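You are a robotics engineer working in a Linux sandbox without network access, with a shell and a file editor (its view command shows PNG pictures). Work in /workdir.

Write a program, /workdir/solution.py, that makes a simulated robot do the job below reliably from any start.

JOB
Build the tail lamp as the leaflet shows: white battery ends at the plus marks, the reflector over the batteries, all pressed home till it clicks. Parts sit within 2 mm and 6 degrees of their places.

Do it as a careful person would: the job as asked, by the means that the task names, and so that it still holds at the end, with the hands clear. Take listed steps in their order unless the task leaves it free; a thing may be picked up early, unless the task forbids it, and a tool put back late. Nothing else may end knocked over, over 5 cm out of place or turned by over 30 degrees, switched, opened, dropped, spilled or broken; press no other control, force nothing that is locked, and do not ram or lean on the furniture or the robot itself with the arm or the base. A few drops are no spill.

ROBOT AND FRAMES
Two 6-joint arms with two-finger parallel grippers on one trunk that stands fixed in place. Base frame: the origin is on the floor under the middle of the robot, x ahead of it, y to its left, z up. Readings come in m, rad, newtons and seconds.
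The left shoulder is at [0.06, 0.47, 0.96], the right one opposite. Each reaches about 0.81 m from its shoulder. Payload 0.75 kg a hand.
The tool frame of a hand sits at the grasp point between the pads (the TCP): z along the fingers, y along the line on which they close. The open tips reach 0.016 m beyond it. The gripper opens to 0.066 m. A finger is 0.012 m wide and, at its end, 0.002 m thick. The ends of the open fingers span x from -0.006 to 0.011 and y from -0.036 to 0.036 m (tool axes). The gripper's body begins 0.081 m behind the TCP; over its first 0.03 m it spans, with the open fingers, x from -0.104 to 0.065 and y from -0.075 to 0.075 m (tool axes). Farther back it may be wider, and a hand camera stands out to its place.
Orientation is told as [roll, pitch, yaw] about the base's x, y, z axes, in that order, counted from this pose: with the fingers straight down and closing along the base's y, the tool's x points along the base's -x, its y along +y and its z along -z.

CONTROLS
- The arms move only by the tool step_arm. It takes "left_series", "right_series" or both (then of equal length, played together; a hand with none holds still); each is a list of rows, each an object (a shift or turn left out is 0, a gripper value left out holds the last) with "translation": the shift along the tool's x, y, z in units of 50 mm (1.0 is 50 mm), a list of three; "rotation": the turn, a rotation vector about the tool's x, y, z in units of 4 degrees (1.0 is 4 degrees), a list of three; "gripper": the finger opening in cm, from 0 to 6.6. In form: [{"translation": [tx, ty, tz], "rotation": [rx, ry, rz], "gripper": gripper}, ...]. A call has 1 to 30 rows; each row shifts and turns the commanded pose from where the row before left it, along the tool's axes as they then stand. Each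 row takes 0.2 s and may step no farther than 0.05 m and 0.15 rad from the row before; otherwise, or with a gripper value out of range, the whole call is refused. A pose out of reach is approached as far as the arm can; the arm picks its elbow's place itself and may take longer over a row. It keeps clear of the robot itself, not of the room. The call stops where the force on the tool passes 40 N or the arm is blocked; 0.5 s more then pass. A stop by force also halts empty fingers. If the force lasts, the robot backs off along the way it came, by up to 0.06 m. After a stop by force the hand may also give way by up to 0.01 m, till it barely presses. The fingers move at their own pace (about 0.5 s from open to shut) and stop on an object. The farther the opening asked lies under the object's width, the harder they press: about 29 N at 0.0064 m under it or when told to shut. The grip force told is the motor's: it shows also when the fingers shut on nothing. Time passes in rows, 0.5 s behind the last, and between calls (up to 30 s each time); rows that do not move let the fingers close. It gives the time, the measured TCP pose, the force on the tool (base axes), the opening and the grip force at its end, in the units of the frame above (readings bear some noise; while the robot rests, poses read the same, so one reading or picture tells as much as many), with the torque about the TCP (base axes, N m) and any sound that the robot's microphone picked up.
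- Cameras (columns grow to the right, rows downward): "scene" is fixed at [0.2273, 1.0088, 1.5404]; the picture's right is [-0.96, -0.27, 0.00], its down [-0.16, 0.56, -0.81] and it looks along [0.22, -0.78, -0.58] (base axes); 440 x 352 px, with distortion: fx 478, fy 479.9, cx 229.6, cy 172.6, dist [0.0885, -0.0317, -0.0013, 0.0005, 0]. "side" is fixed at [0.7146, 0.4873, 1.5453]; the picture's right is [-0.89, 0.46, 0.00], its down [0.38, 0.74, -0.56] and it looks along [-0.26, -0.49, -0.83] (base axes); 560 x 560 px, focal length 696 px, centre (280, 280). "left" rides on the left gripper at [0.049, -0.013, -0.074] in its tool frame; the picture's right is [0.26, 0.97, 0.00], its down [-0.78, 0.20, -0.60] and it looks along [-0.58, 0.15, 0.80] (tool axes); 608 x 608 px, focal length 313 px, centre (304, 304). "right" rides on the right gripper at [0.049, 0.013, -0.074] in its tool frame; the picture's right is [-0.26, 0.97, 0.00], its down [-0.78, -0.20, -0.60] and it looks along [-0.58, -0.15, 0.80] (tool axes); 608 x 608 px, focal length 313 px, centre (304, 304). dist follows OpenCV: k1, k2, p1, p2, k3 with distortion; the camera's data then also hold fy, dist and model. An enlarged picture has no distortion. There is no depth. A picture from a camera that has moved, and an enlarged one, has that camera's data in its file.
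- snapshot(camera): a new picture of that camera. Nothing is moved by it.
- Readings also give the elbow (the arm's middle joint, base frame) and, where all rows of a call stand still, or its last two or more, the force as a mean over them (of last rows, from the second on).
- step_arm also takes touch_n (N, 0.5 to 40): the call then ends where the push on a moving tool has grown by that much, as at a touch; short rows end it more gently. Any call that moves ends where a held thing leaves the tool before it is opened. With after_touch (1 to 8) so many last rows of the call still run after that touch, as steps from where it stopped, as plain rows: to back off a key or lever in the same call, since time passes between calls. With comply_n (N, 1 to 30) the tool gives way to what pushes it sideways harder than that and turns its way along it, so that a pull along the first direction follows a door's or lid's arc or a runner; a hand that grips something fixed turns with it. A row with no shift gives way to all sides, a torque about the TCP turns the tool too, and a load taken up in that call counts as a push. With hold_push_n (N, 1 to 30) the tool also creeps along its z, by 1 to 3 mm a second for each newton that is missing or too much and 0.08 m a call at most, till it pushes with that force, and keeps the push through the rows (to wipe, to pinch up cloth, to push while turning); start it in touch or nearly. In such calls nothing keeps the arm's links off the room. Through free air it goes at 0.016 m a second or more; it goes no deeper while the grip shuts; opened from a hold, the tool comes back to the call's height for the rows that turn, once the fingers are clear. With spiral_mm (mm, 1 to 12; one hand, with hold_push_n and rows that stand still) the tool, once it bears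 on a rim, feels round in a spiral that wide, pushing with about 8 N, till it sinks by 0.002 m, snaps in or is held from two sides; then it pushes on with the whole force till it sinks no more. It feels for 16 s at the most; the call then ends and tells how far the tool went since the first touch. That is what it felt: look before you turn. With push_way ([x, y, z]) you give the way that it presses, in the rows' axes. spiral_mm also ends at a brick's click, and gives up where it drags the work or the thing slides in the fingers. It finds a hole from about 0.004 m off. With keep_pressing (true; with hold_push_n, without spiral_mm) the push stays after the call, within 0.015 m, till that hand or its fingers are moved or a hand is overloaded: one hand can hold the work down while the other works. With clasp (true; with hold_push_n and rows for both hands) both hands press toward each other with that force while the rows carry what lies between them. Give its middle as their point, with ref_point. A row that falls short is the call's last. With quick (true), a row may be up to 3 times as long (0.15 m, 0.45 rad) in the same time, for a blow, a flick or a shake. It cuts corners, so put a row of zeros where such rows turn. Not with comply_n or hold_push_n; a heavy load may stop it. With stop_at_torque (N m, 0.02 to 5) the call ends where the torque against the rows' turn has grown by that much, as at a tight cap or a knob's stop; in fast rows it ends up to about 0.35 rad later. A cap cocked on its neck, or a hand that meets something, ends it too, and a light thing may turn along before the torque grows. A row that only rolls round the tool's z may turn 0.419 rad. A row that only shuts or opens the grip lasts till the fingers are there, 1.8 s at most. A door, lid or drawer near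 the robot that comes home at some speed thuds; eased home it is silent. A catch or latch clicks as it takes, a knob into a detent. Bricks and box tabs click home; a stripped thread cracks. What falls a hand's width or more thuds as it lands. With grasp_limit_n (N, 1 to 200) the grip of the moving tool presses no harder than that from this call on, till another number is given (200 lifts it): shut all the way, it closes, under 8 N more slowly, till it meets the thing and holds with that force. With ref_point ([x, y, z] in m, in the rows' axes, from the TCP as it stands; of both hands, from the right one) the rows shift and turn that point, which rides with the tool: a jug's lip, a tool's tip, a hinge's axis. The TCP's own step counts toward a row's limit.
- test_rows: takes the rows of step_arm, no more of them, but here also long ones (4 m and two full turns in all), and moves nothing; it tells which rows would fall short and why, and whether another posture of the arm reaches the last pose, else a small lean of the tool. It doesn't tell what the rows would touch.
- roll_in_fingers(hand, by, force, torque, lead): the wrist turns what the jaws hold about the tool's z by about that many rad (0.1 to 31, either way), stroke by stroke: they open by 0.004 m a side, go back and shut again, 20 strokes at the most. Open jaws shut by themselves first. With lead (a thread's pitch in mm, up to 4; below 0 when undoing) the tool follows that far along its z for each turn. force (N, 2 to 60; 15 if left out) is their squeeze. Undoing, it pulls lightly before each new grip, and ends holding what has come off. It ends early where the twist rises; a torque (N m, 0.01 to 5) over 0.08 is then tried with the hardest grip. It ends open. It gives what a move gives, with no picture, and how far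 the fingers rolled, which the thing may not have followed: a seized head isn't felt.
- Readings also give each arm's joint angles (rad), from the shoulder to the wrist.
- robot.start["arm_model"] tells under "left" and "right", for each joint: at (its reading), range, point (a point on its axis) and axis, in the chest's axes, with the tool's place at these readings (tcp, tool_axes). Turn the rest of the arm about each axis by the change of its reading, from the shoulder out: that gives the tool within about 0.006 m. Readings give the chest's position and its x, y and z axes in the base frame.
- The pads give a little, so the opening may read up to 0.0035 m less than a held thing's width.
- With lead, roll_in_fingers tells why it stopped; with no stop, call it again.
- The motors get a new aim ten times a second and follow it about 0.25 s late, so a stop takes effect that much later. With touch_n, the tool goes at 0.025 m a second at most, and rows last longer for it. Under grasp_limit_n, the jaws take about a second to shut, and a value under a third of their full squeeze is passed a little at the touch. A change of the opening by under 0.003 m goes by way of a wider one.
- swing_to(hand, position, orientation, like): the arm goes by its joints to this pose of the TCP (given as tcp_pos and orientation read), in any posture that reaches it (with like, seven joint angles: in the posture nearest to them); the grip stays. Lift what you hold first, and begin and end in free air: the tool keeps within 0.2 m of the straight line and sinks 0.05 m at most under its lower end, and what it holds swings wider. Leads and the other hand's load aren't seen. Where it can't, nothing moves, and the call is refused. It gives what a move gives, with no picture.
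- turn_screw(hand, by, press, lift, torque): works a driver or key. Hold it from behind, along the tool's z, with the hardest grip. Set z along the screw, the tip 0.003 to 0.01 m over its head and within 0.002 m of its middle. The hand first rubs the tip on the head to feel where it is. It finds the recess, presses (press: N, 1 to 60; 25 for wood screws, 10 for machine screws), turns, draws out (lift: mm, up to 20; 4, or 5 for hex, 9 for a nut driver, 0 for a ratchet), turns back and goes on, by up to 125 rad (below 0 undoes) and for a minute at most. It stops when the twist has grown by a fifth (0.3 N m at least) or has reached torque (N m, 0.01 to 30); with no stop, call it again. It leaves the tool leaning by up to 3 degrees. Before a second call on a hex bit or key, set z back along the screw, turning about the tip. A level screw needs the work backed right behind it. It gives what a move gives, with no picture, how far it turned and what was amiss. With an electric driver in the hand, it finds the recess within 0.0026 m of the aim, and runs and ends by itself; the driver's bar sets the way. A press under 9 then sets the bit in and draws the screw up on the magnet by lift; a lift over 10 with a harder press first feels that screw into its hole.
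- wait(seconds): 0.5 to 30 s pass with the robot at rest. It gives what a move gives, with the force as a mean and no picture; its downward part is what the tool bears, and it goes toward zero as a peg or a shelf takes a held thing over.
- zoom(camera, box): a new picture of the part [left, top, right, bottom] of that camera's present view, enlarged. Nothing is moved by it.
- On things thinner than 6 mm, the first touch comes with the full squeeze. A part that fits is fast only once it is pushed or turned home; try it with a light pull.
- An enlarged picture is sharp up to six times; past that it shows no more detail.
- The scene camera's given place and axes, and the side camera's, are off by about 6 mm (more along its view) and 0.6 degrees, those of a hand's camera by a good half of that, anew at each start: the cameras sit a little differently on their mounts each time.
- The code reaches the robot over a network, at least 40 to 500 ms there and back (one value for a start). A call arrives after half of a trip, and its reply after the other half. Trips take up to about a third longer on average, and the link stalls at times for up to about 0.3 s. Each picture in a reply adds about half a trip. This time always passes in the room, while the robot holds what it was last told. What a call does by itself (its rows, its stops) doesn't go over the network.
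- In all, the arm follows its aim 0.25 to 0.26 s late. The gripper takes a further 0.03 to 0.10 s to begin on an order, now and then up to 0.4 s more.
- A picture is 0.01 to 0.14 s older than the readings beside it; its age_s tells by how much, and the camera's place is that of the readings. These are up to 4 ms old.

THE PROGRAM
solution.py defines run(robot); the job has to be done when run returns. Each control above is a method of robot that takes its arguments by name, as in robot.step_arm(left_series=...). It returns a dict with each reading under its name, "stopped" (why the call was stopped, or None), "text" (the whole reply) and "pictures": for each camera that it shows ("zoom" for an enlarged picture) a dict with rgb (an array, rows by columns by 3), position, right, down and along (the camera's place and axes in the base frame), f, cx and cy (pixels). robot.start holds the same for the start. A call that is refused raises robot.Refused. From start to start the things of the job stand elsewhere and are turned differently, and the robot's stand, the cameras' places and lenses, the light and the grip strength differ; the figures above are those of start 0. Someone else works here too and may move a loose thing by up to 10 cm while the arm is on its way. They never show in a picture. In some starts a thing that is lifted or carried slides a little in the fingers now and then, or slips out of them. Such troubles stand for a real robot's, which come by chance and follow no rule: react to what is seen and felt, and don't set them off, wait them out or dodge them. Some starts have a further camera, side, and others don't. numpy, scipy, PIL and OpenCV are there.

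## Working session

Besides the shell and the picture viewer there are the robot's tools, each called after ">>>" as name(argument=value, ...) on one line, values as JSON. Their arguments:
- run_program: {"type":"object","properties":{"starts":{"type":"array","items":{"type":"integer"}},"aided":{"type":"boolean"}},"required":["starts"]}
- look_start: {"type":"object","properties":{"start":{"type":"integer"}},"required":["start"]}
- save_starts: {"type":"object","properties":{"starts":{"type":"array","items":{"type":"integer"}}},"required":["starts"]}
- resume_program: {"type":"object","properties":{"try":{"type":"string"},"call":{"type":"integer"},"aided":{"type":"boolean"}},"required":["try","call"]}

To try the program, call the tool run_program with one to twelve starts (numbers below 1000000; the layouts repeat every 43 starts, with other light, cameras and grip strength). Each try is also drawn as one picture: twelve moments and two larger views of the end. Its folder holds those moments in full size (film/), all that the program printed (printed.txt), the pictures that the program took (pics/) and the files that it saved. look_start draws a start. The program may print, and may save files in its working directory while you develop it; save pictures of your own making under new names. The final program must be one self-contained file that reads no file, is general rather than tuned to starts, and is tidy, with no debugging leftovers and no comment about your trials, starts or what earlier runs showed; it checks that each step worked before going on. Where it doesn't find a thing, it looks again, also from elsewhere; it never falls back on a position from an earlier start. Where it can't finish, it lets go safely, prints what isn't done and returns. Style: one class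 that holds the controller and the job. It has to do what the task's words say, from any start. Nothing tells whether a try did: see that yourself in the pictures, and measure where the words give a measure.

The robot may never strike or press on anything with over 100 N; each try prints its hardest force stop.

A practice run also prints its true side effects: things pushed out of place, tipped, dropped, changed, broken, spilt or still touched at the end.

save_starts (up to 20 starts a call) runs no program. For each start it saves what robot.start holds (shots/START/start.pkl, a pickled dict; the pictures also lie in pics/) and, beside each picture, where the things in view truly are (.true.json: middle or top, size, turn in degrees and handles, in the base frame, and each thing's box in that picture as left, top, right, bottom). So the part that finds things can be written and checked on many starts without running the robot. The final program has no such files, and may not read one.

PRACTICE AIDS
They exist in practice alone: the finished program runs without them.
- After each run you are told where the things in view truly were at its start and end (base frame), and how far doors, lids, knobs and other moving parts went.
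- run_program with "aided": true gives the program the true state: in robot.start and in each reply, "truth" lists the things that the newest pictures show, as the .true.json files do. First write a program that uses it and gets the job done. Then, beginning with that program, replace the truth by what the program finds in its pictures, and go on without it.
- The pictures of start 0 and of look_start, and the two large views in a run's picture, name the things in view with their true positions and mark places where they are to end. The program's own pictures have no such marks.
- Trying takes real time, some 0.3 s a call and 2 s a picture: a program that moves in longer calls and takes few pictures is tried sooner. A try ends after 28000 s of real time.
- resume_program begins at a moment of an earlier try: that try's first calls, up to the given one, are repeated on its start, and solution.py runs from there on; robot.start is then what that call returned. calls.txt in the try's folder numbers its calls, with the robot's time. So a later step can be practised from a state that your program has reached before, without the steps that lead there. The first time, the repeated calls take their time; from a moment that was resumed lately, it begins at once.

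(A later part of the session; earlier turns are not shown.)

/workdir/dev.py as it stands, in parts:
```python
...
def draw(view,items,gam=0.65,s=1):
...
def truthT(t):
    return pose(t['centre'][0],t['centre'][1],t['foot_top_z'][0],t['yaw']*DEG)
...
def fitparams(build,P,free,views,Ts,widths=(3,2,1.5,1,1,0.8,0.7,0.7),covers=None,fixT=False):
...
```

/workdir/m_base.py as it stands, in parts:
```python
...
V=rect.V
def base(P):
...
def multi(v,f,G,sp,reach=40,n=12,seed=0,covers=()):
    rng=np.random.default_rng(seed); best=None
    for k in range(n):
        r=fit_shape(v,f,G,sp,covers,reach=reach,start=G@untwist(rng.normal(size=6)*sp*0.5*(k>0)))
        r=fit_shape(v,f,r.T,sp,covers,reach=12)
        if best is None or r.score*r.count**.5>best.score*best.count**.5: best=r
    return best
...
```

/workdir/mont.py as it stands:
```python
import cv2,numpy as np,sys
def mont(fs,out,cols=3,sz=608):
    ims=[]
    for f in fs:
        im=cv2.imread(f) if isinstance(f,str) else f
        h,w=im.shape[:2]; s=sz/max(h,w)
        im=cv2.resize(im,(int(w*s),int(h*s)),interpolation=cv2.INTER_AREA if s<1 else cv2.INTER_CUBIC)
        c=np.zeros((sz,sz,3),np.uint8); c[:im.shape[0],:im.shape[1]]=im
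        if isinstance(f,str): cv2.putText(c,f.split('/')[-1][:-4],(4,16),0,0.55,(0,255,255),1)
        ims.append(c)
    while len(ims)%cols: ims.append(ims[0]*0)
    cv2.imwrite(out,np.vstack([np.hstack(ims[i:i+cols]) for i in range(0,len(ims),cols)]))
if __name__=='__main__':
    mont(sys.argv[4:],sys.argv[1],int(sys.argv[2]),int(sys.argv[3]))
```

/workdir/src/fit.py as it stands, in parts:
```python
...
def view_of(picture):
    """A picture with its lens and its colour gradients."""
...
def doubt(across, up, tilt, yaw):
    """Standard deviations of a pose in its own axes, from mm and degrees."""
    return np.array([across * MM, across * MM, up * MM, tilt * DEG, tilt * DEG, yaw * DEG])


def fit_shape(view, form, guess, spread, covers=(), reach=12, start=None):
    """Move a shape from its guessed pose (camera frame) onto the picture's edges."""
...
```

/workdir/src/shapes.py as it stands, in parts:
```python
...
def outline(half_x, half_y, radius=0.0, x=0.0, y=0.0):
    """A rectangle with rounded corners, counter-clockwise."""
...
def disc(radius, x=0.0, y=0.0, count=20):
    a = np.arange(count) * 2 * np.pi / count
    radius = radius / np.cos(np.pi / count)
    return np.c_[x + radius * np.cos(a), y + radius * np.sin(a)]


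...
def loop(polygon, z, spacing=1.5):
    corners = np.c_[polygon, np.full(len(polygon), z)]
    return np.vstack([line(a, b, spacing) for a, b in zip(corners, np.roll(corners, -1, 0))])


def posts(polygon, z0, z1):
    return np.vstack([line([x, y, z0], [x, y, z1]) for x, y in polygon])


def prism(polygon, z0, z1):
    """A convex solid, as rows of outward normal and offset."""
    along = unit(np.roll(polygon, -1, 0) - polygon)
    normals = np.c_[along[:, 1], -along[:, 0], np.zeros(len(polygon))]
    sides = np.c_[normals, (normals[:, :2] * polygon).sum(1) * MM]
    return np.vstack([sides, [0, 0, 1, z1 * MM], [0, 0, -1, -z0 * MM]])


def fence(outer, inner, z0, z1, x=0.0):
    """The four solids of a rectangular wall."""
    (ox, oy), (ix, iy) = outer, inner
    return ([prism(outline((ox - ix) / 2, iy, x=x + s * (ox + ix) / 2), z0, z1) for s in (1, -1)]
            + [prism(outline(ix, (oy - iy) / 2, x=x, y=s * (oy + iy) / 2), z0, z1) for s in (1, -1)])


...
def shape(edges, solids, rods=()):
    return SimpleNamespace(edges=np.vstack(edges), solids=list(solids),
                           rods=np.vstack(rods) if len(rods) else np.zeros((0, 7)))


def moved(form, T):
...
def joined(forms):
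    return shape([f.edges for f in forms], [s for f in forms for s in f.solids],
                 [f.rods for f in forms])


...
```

View /workdir/v/a.png

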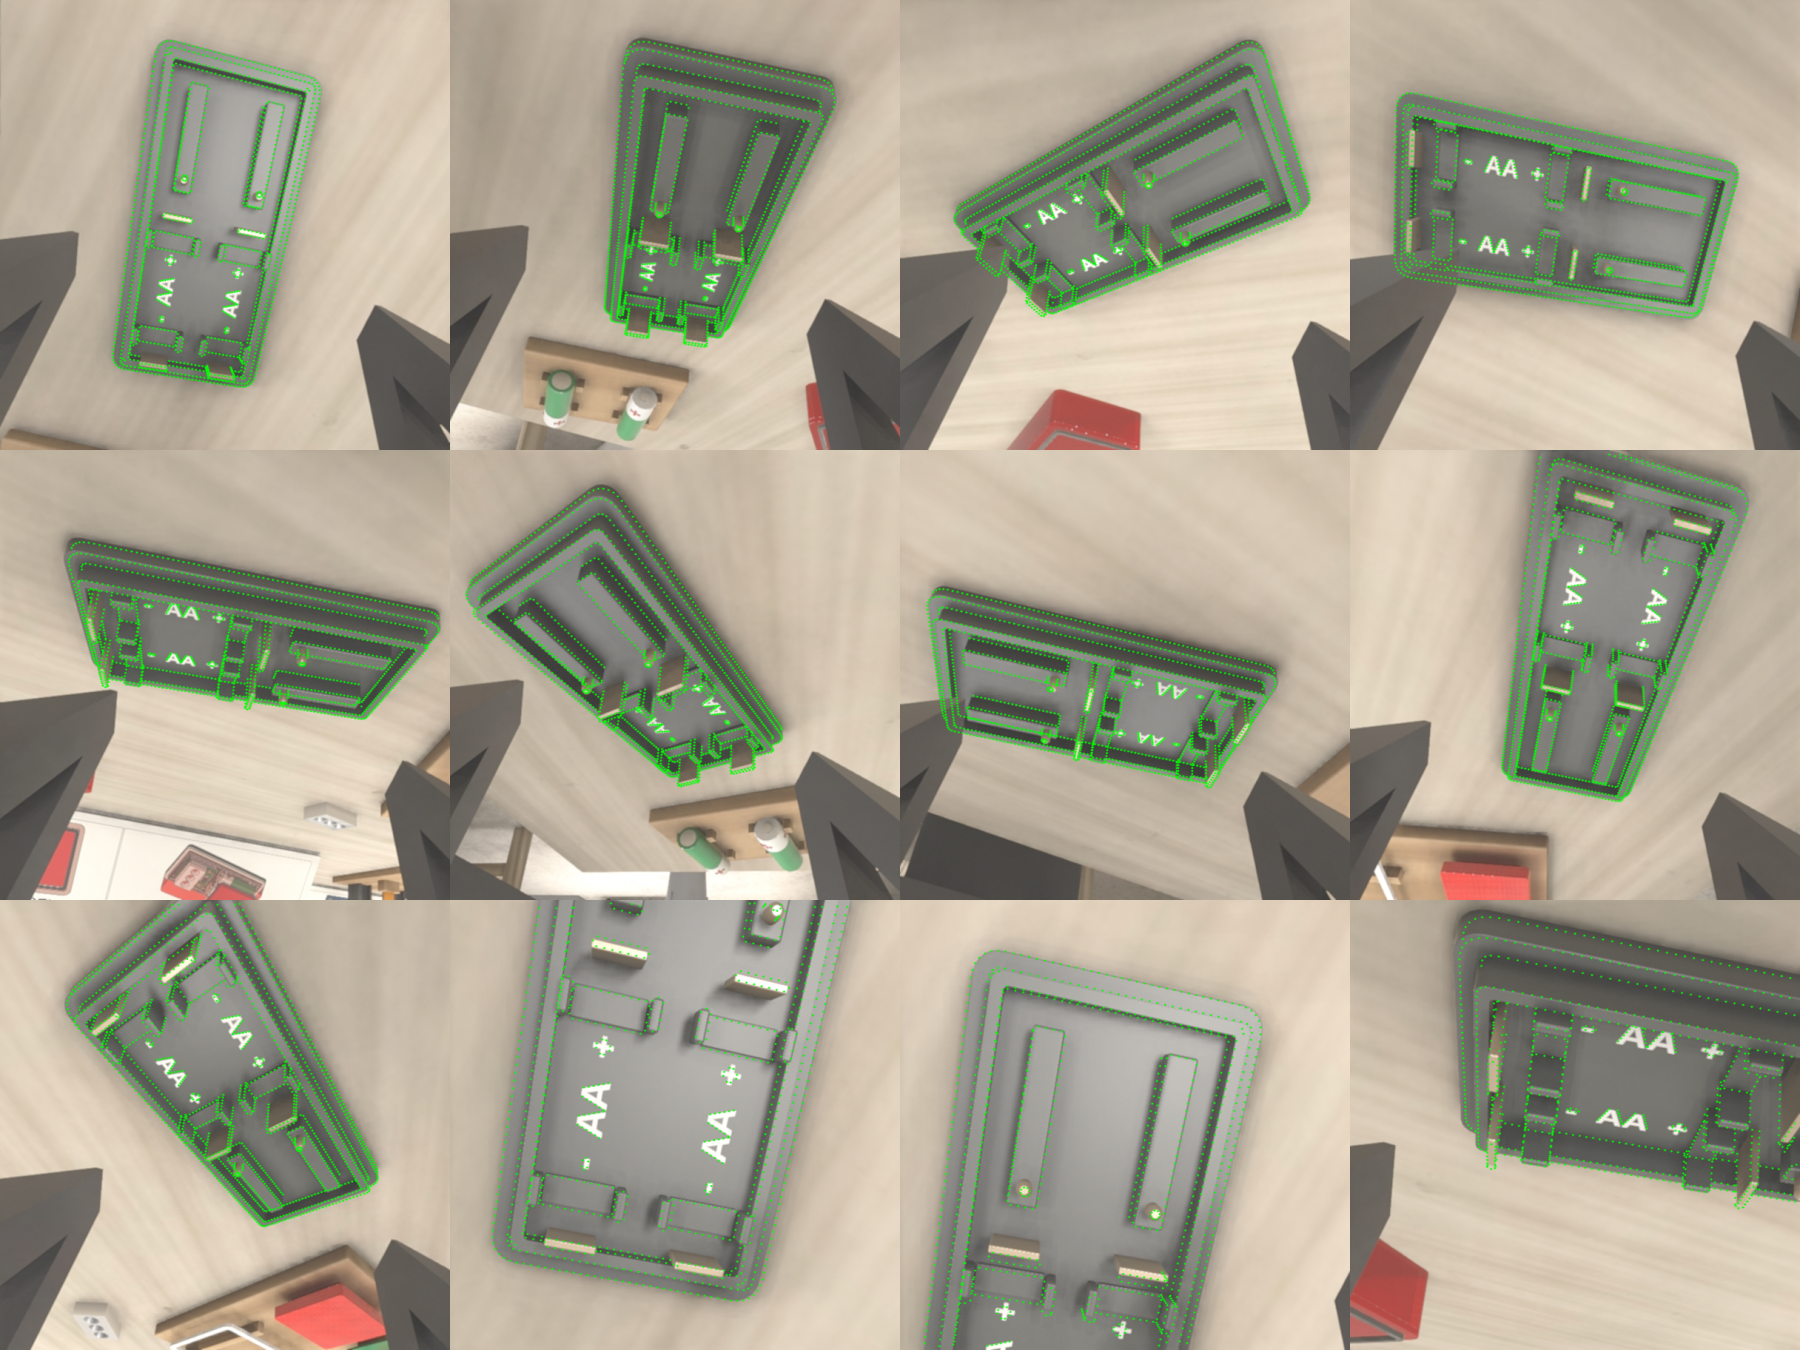

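```bash
cd /workdir; cat > m_base2.py <<'E'
from m_base import *
views=[view_of(v[3]) for v in V[:13]]; Ts=pickle.load(open('Tb.pkl','rb'))
free=[k for k in P if k not in('hx','hy')]
P2,Ts=fitparams(base,P,free,views,Ts,widths=(2.5,2,1.5,1,0.8,0.7))
f=base(P2)
for v,d,T in zip(views,V,Ts):
    G=inv(v.read)@truthT(d[2]); r=fit_shape(v,f,T,doubt(3,3,2,2)); print(round(r.score,2),r.count,twist(inv(G)@r.T)/[MM,MM,MM,DEG,DEG,DEG],r.error/[MM,MM,MM,DEG,DEG,DEG])
pickle.dump((P2,Ts),open('Tb2.pkl','wb'))
mont([draw(views[i],[(f,Ts[i])],s=1.5) for i in (11,12)],'v/a.png',2,912)
E
time python3 m_base2.py
```

```text
r=4.79(0.05), h=4.68(0.02), wx=54.02(0.01), wy=25.03(0.01), wr=2.05(0.07), ix=51.53(0.01), iy=22.48(0.01), wz=10.77(0.02), fz=4.94(0.03), r0=12.20(0.03), r1=45.99(0.03), rw=2.97(0.01), ry=13.02(0.01), rz=11.68(0.02), px=16.00(0.03), py=13.02(0.03), pz=16.87(0.05), pr=1.60(0.04), ptr=0.85(0.02), c0=-49.85(0.02), c1=3.81(0.02), ct=0.76(0.01), cw=4.96(0.02), cy=13.01(0.01), cz=17.72(0.03), k0=-41.03(0.02), k1=-4.96(0.02), kl=2.81(0.01), ki=7.62(0.01), ko=9.55(0.02), sz=6.49(0.03), kz=13.66(0.03), ty=13.00(0.02), plx=-12.05(0.03), tz=5.06(0.03), mx=-34.87(0.04), my=-0.67(0.04), mw=1.11(0.04), mh=0.62(0.04), a0=-26.74(0.02), a1=-21.15(0.02), aw=2.75(0.20), at=0.69(0.20), ab=-2.72(0.54), ah=2.90(0.54)
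0.45 1350 [-5.75  3.84 -6.07  1.32  2.06  3.94] [0.03 0.03 0.09 0.21 0.13 0.04]
0.45 1509 [-3.82 -7.03  1.8   1.71  1.83  5.36] [0.07 0.03 0.08 0.12 0.07 0.03]
0.43 1503 [-0.2   0.89 -2.79  2.29  2.33  4.24] [0.04 0.06 0.09 0.1  0.09 0.05]
0.44 1301 [-3.55  0.24 -1.92  0.73  1.38  4.87] [0.02 0.03 0.08 0.21 0.13 0.04]
0.47 1394 [ 6.51  2.49 -8.12  2.02  2.29  3.36] [0.02 0.09 0.06 0.07 0.07 0.08]
0.45 1442 [ 2.02 10.18  4.58  3.97 -1.18  3.88] [0.07 0.07 0.09 0.09 0.07 0.05]
0.48 1462 [ 5.74 14.48  5.89  3.17 -2.02  3.59] [0.03 0.08 0.07 0.09 0.09 0.08]
0.48 1438 [-1.17  7.56 -3.98  0.83  1.64  4.08] [0.05 0.03 0.1  0.16 0.09 0.04]
0.46 1581 [ 2.1   5.48 -6.15  0.98  2.11  3.55] [0.05 0.05 0.09 0.1  0.07 0.04]
0.48 798 [-5.77  4.48 -7.05  1.39  2.59  3.57] [0.02 0.03 0.11 0.17 0.15 0.04]
0.47 826 [-4.76  1.69 -4.96  1.22  2.36  4.19] [0.02 0.03 0.1  0.17 0.15 0.04]
0.45 913 [ 5.45  3.38 -9.02  1.99  2.35  3.22] [0.02 0.08 0.06 0.06 0.06 0.06]
0.47 878 [ 6.98  0.74 -6.48  2.01  2.3   3.52] [0.02 0.09 0.07 0.05 0.06 0.06]
real	0m21.135s
user	0m29.558s
sys	0m0.379s
```

View /workdir/v/a.png

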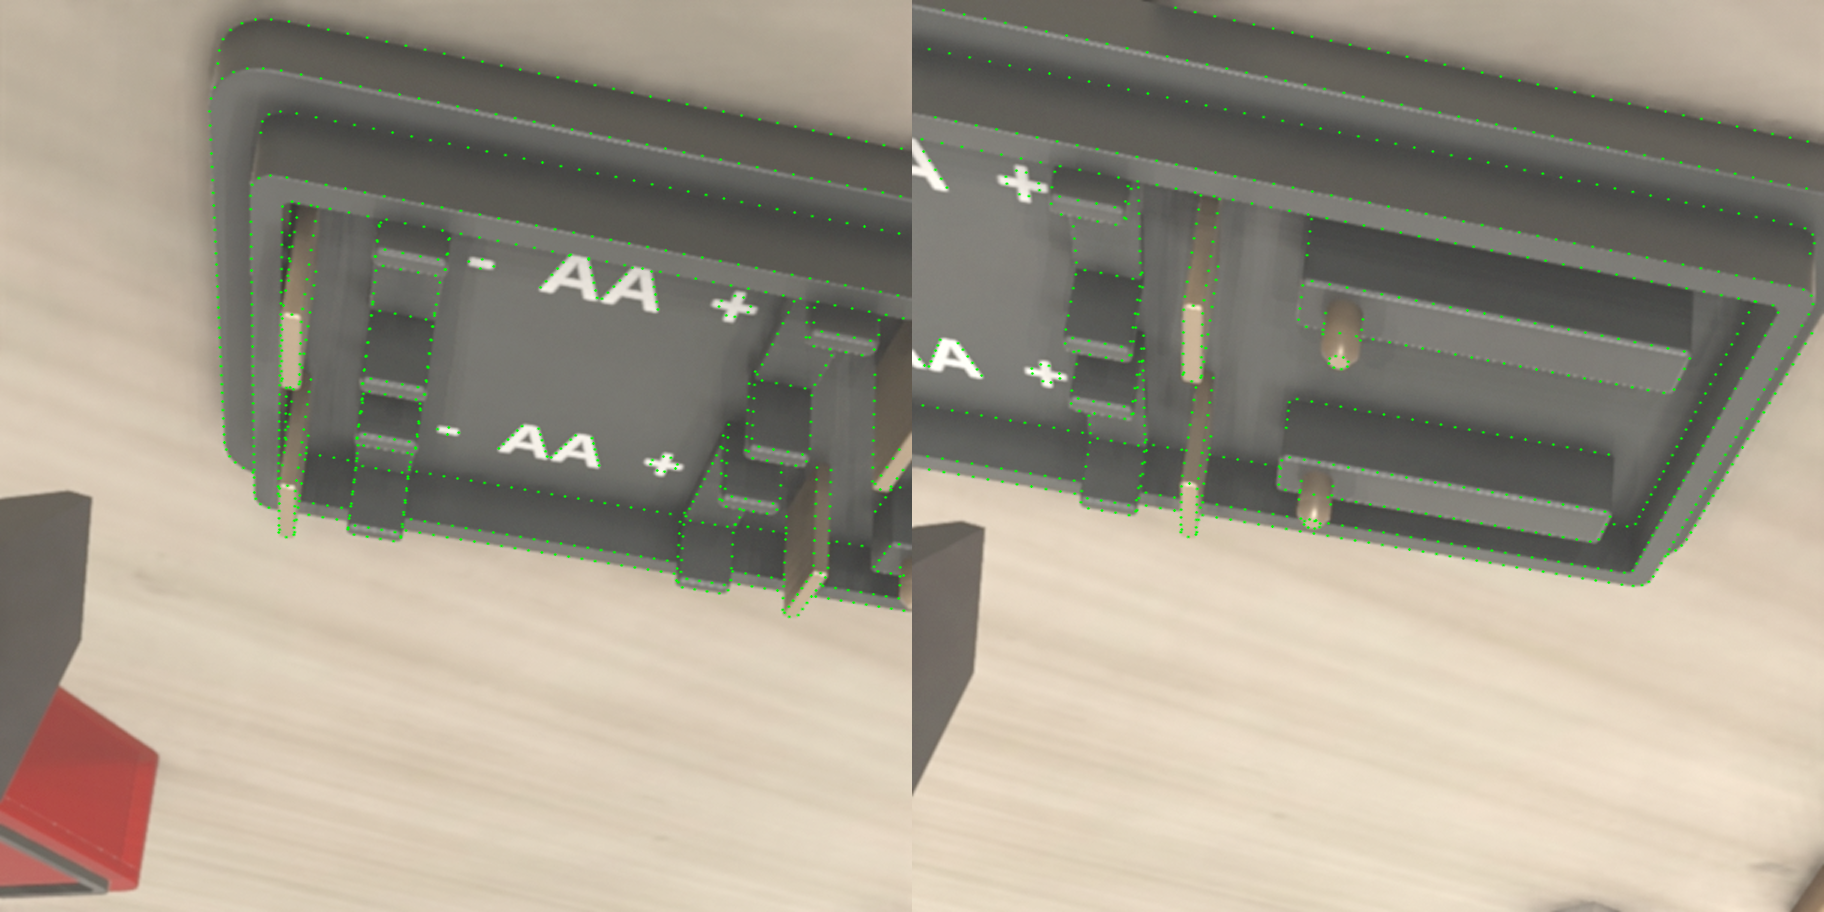

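```bash
cd /workdir; python3 -c "
import pickle,mont
V=pickle.load(open('runs/006_start16/views.pkl','rb'))
b=[v[3]['rgb'][...,::-1].copy() for v in V]
mont.mont([b[i] for i in (17,21,18,22,19,23,20,24,30,31,33,35)],'v/a.png',4,480)
"
```

```text
(no output)
```

View /workdir/v/a.png

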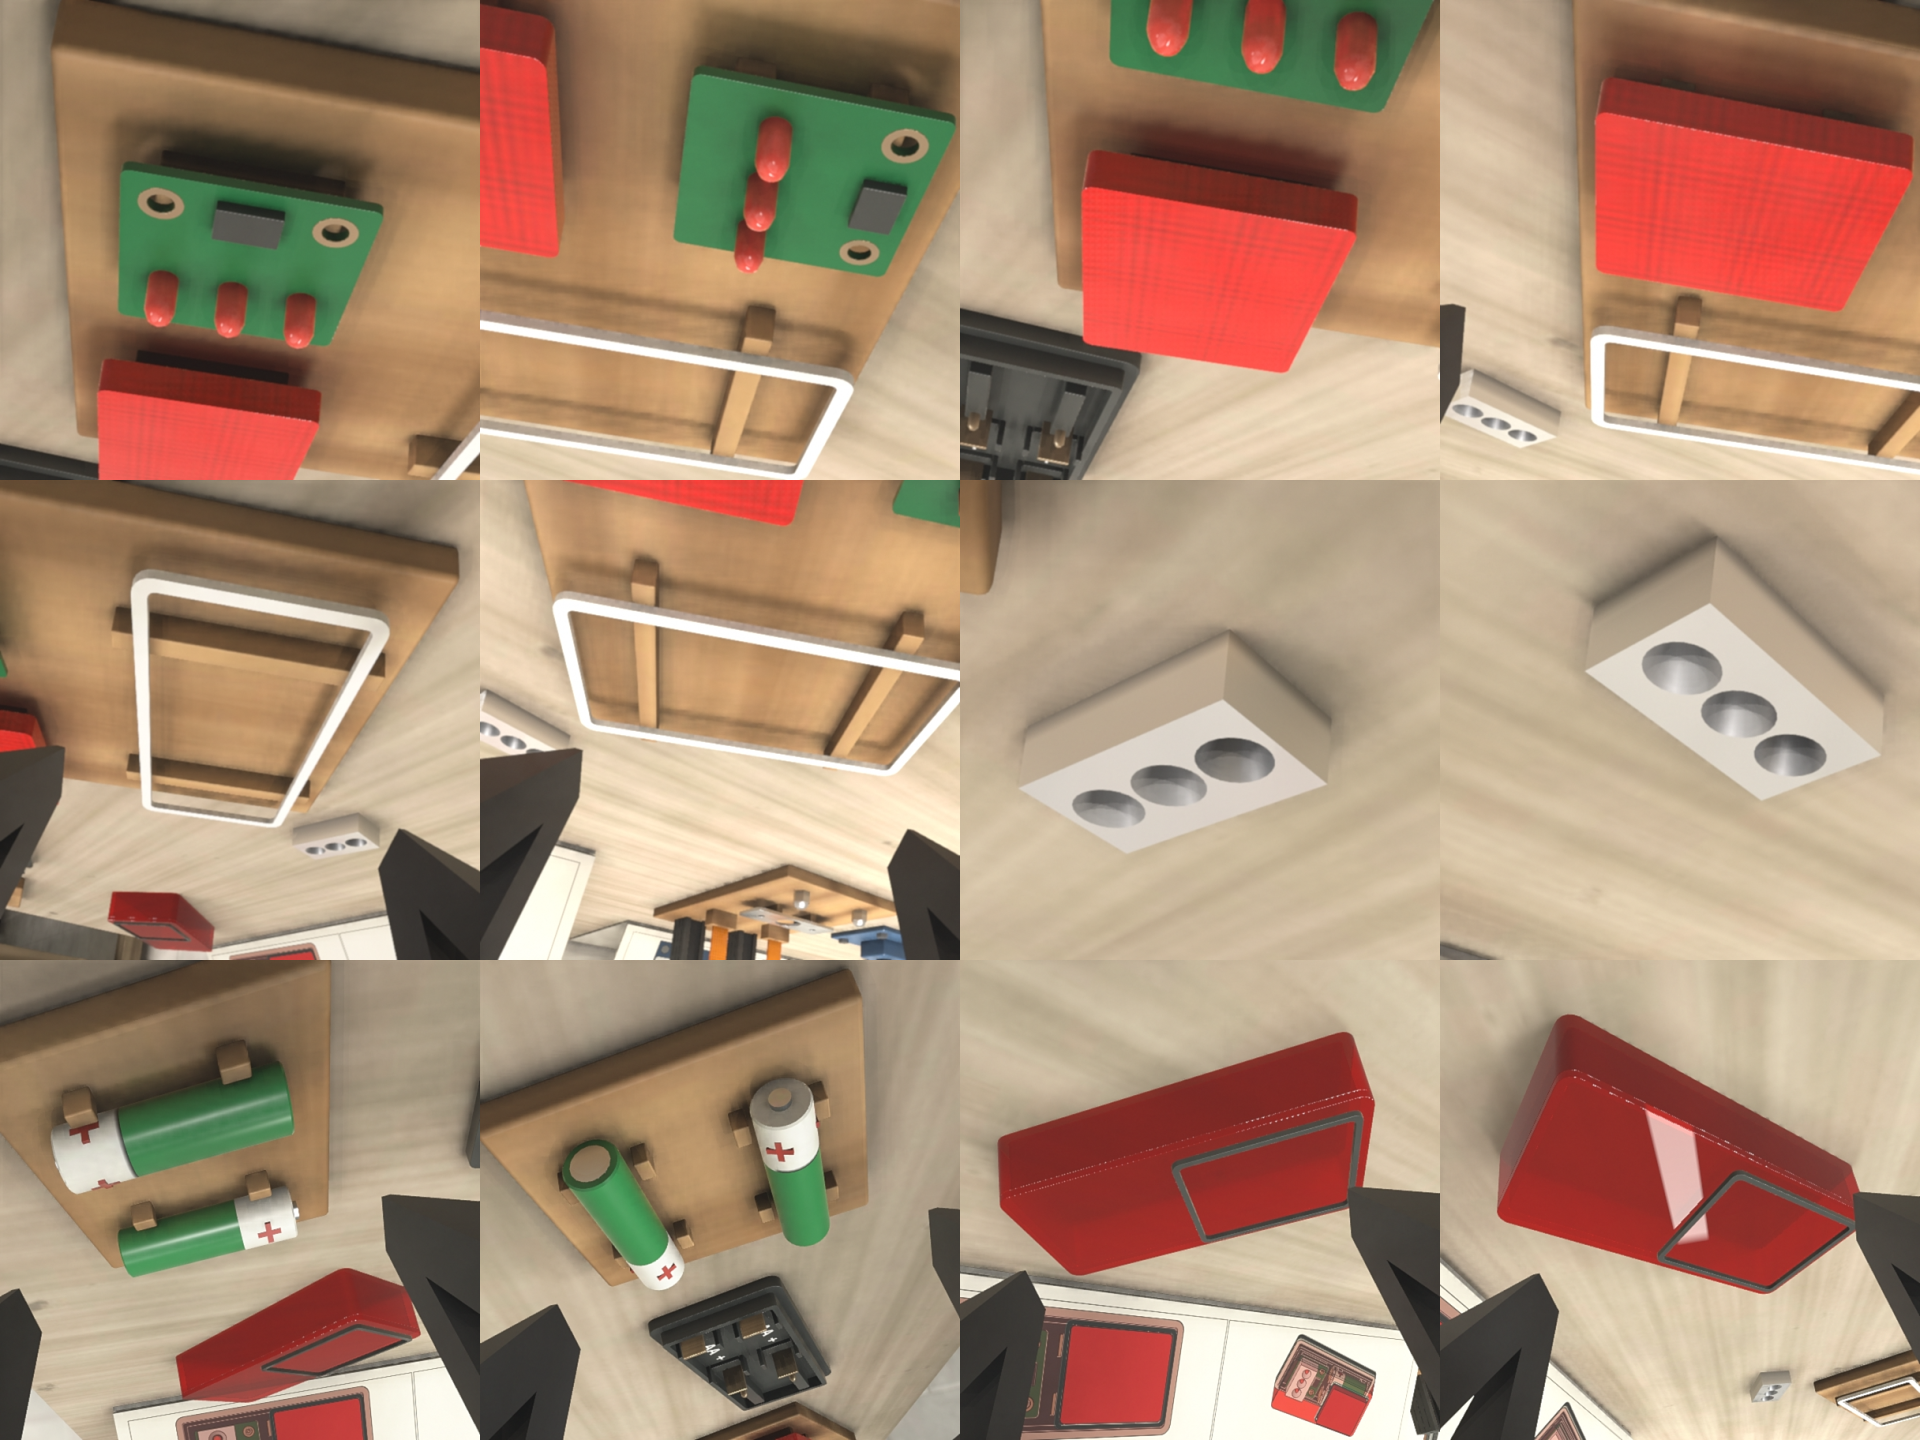

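```bash
cd /workdir; cat > m_parts.py <<'E'
from dev import *
from m_base import multi,V
import sys
def circuit(P):
    g=SimpleNamespace(**P); pl=outline(g.hx,g.hy,g.r)
    E=[loop(pl,0,1),loop(pl,g.h,1)]; S=[prism(pl,0,g.h)]; Rd=[]
    for s in(1,-1): E+=[loop(disc(g.hr,g.px,s*g.py,12),g.h),loop(disc(g.rr,g.px,s*g.py,16),g.h)]
    c=outline(g.cw,g.cl,x=g.cx); E+=[loop(c,g.h,1),loop(c,g.cz,1)]; S.append(prism(c,0,g.cz))
    for s in(-1,0,1):
        Rd.append(rod([g.lx,s*g.ly,g.h],[g.lx,s*g.ly,g.lz],g.lr)); E.append(loop(disc(g.lr,g.lx,s*g.ly,12),g.h)); S.append(prism(disc(g.lr-.2,g.lx,s*g.ly,8),0,9.5))
    return shape(E,S,Rd)
Pc=dict(hx=19,hy=19,r=2,h=1.6,px=-13,py=13,hr=2.1,rr=3.3,cx=-13,cw=3.5,cl=5,cz=3.2,lx=7,ly=11.5,lr=2.5,lz=7.5)
def reflector(P):
    g=SimpleNamespace(**P); pl=outline(g.hx,g.hy,g.r)
    return shape([loop(pl,0,1),loop(pl,g.h,1)],[prism(pl,0,g.h)])
Pr=dict(hx=26,hy=22,r=3,h=7)
def seal(P):
    g=SimpleNamespace(**P); o=outline(g.hx,g.hy,g.r); i=outline(g.ix,g.iy,g.ir)
    return shape([loop(o,0),loop(o,g.h),loop(i,0),loop(i,g.h)],fence((g.hx,g.hy),(g.ix,g.iy),0,g.h))
Ps=dict(hx=58,hy=29,r=5,h=2,ix=54.6,iy=25.6,ir=2)
def mirror(P):
    g=SimpleNamespace(**P); o=outline(g.hx,g.hy)
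    E=[loop(o,0,1),loop(o,g.h,1),posts(o,0,g.h)]+[loop(disc(g.r,g.x,s*g.y,24),g.h) for s in(-1,0,1)]
    return shape(E,[prism(o,0,g.h)])
Pm=dict(hx=11,hy=18.5,h=10,r=5,x=0,y=11.5)
def lens(P):
    g=SimpleNamespace(**P); o=outline(g.hx,g.hy,g.r)
    fo=outline(g.ox,g.oy,g.orr,x=g.x); fi=outline(g.ix,g.iy,g.ir,x=g.x)
    return shape([loop(o,0),loop(o,g.h),loop(fo,g.h),loop(fo,g.fz),loop(fi,g.h),loop(fi,g.fz)],[prism(o,0,g.h)]+fence((g.ox,g.oy),(g.ix,g.iy),g.h,g.fz,g.x))
Pl=dict(hx=58,hy=29,r=5,h=24,fz=26,x=-26,ox=28.6,oy=24.6,orr=3,ix=26.6,iy=22.6,ir=1.5)
def battery(P):
    g=SimpleNamespace(**P); T=pose(pitch=90*DEG)
    f=shape([loop(disc(g.r,count=32),z) for z in(g.x0,g.xb,g.x1)],[prism(disc(g.r-.05,count=16),g.x0,g.x1)],[rod([0,0,g.x0],[0,0,g.x1],g.r)])
    n=shape([loop(disc(g.nr,count=12),g.x2)],[prism(disc(g.nr,count=8),g.x1,g.x2)])
    return moved(joined([f,n]),T)
Pb=dict(r=7,x0=-25,xb=9,x1=24,x2=25,nr=2.5)
Tb=pickle.load(open('Tb2.pkl','rb'))[1]
# camera-side correction seen on the base
v=view_of(V[0][3]); 
Cs=[twist(inv(view_of(d[3]).read)@truthT(d[2])@inv(T)) for d,T in zip(V,Tb)]
C=untwist(np.mean(Cs,0))
jobs=dict(circuit=(circuit,Pc,[13,17,21,25],('hx','hy')),reflector=(reflector,Pr,[14,18,22,26],('hx',)),seal=(seal,Ps,[15,19,23,27],('hx',)),mirror=(mirror,Pm,[16,20,24,28],('hy',)),lens=(lens,Pl,[33,34,35],('hx',)),battery=(battery,Pb,[29,30,31,32],('x0','x2')))
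if __name__=='__main__':
  print(np.array(Cs)/[MM,MM,MM,DEG,DEG,DEG])
  ims=[]
  for name in sys.argv[1:]:
    build,P,idx,fix=jobs[name]; views=[view_of(V[i][3]) for i in idx]; f=build(P); Ts=[]
    for v,i in zip(views,idx):
        W=truthT(V[i][2])
        if name=='battery': W[2,3]=.757
        G=inv(v.read@(C if V[i][0]=='left' else np.eye(4)))@W
        r=multi(v,f,G,doubt(8,6,2,3),reach=100,n=16); Ts.append(r.T); print(name,round(r.score,2),r.count,twist(inv(G)@r.T)/[MM,MM,MM,DEG,DEG,DEG])
    P2,Ts=fitparams(build,P,[k for k in P if k not in fix],views,Ts,widths=(6,5,4,3,2,1.5,1,0.8,0.7))
    ims+=[draw(v,[(build(P2),T)]) for v,T in zip(views,Ts)]
  mont(ims,'v/a.png',4,480)
E
time python3 m_parts.py circuit reflector seal mirror
```

```text
[[ 0.9   2.15 -5.73  1.37  0.27  4.43]
 [ 0.5   0.48 -2.04  1.93 -3.36  4.47]
 [ 0.34  1.02 -1.62 -0.83 -1.78  4.98]
 [ 1.05 -1.9  -2.38 -1.51 -0.75  4.84]
 [-2.68  1.37 -3.58 -2.11 -2.84  2.85]
 [10.32  0.8  -0.3   1.62 -1.61  5.2 ]
 [10.7  -0.8  -5.74  2.98 -1.46  4.01]
 [ 1.41 -1.5  -4.86 -1.17 -3.89  1.87]
 [-0.12 -0.6  -4.7  -2.05 -3.01  2.18]
 [-0.7   2.95 -5.31  1.83  0.61  4.19]
 [ 1.06  3.2  -5.39  1.65  0.23  4.67]
 [-2.24  1.54 -3.79 -2.13 -2.7   2.83]
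 [-3.04  1.1  -3.48 -2.08 -3.01  2.9 ]]
circuit 0.52 359 [ 3.02 -5.95 -1.46 -2.76  1.34  0.97]
circuit 0.46 342 [ 0.24  0.53  7.37 -0.21 -1.94  2.17]
circuit 0.45 373 [-11.31  -6.68  -5.1   -2.09   1.39   1.71]
circuit 0.43 385 [-2.55 -3.83  0.53 -0.98 -0.56  1.32]
r=1.47(0.06), h=0.06(0.02), px=-12.98(0.02), py=13.01(0.02), hr=2.00(0.02), rr=3.42(0.01), cx=-12.46(0.02), cw=3.46(0.02), cl=4.99(0.02), cz=1.76(0.03), lx=6.02(0.02), ly=11.54(0.02), lr=2.47(0.01), lz=7.50(0.58)
reflector 0.67 192 [ 3.62 -5.54 -1.63 -1.   -1.31  0.84]
reflector 0.6 243 [-0.42  1.61  7.   -0.37 -1.76  2.14]
reflector 0.59 251 [-9.49 -5.92 -5.42 -2.1   1.11  1.46]
reflector 0.58 287 [-2.31 -3.03  0.18 -0.8  -0.73  1.31]
hy=22.01(0.02), r=2.00(0.08), h=6.89(0.03)
seal 0.58 668 [ 3.95 -4.91 -1.39 -2.19 -2.15  0.7 ]
seal 0.55 664 [-0.17 -2.04  8.42 -0.62 -1.94  1.86]
seal 0.43 636 [-9.53 -7.46 -4.66 -2.31  0.62  1.31]
seal 0.52 668 [-0.91 -1.37  3.   -0.56 -1.03  1.57]
hy=29.04(0.02), r=4.94(0.07), h=-0.00(0.02), ix=54.27(0.02), iy=25.26(0.02), ir=1.80(0.10)
mirror 0.71 227 [ 0.4  -5.43 -1.61 -0.99 -2.6  -0.23]
mirror 0.44 270 [-4.72 -0.71  7.09 -1.94 -0.33  0.95]
mirror 0.39 270 [-9.82  0.74 -4.55 -1.32  1.72  0.56]
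mirror 0.56 245 [-0.77  0.7   3.16 -1.13 -0.97  0.96]
hx=11.01(0.01), h=8.50(0.03), r=5.16(0.01), x=0.02(0.02), y=11.47(0.02)
real	0m59.369s
user	1m18.610s
sys	0m11.450s
```

View /workdir/v/a.png

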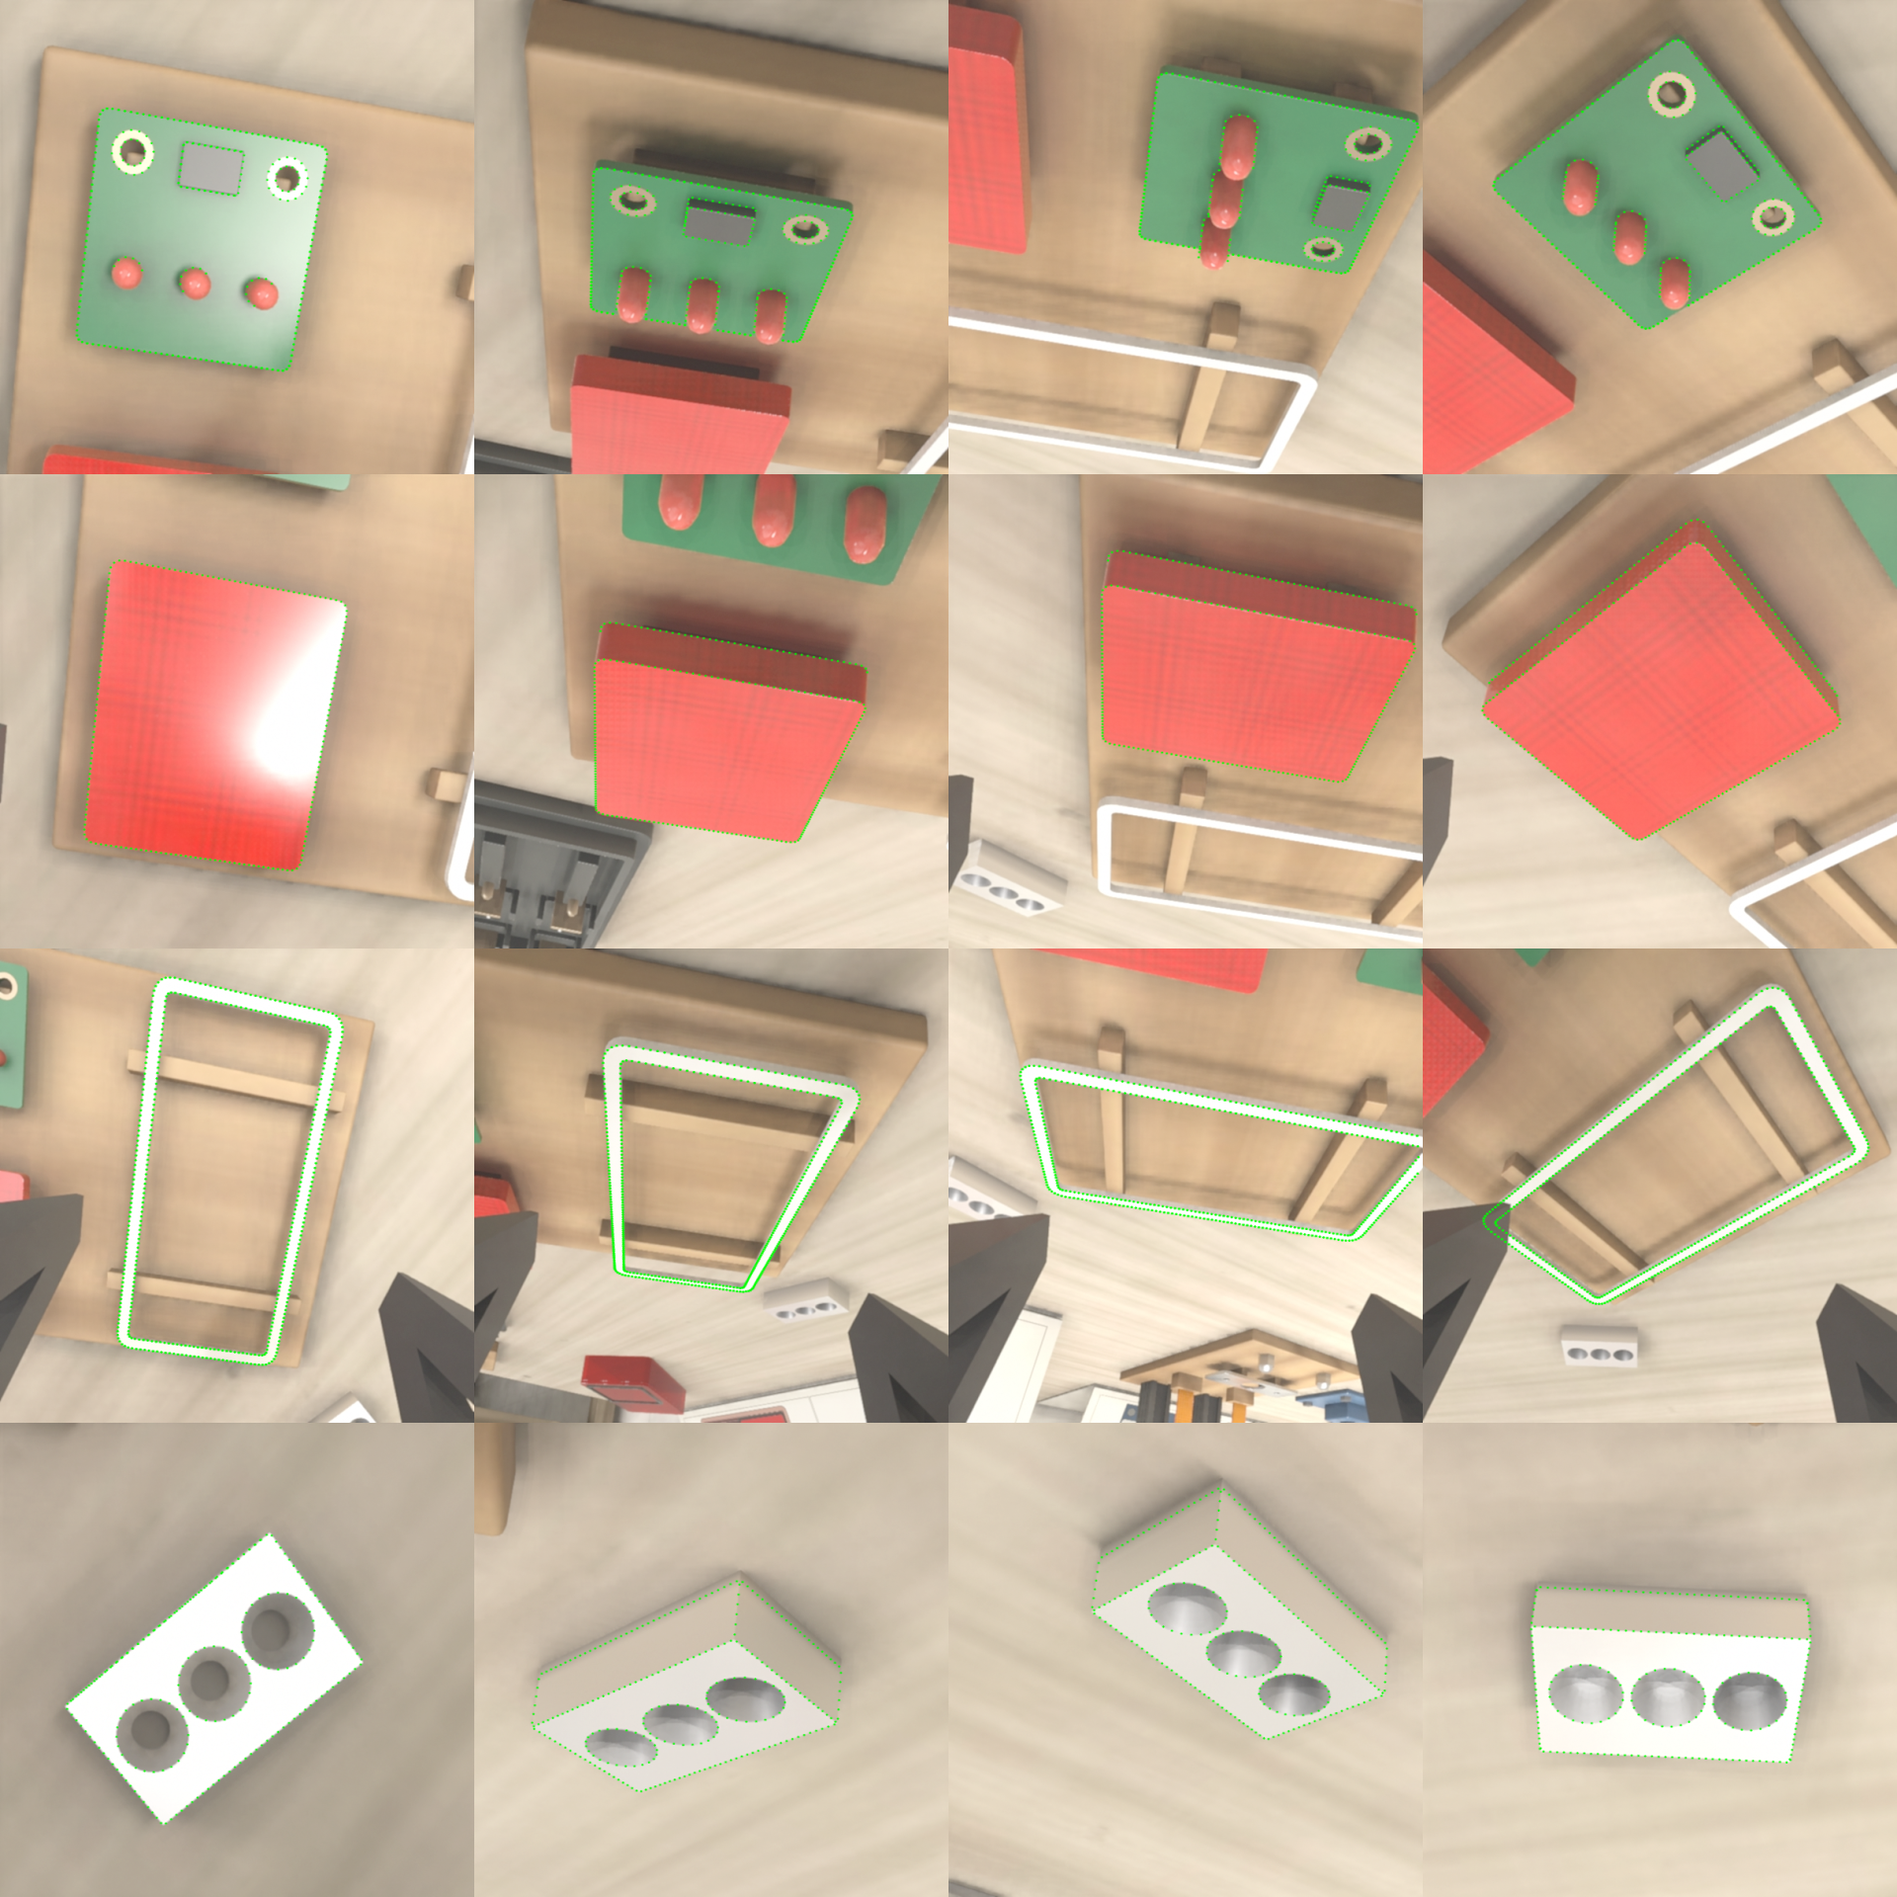

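```bash
cd /workdir; sed -i 's/widths=(6,5,4,3,2,1.5,1,0.8,0.7)/widths=(2,2,1.5,1.5,1,0.8,0.7)/' m_parts.py; time python3 m_parts.py lens battery | tail -9
```

```text
lens 0.56 716 [  1.45   1.33 -10.47  -2.32   0.18   1.81]
lens 0.62 752 [12.18 -4.06 -7.02 -2.49 -0.39  0.32]
lens 0.58 749 [-6.41 -1.53 -3.15 -1.29  1.22  3.19]
hy=28.76(0.03), r=4.48(0.12), h=24.29(0.06), fz=26.09(0.06), x=-26.22(0.03), ox=28.65(0.03), oy=24.62(0.04), orr=2.87(0.16), ix=26.54(0.03), iy=22.50(0.04), ir=2.06(0.18)
battery 0.53 157 [-5.15  4.33 -1.    0.04 -3.19  2.28]
battery 0.52 159 [-10.53 -14.69  -0.06  -0.03   0.52   2.18]
battery 0.37 162 [11.88 20.45 -2.88  0.01  1.28 -0.36]
battery 0.5 161 [-3.51 -1.38 -8.23 -0.    0.98  1.42]
r=7.01(0.02), xb=8.94(0.08), x1=23.68(0.08), nr=2.48(0.58)
real	0m29.277s
user	0m36.213s
sys	0m5.474s
```

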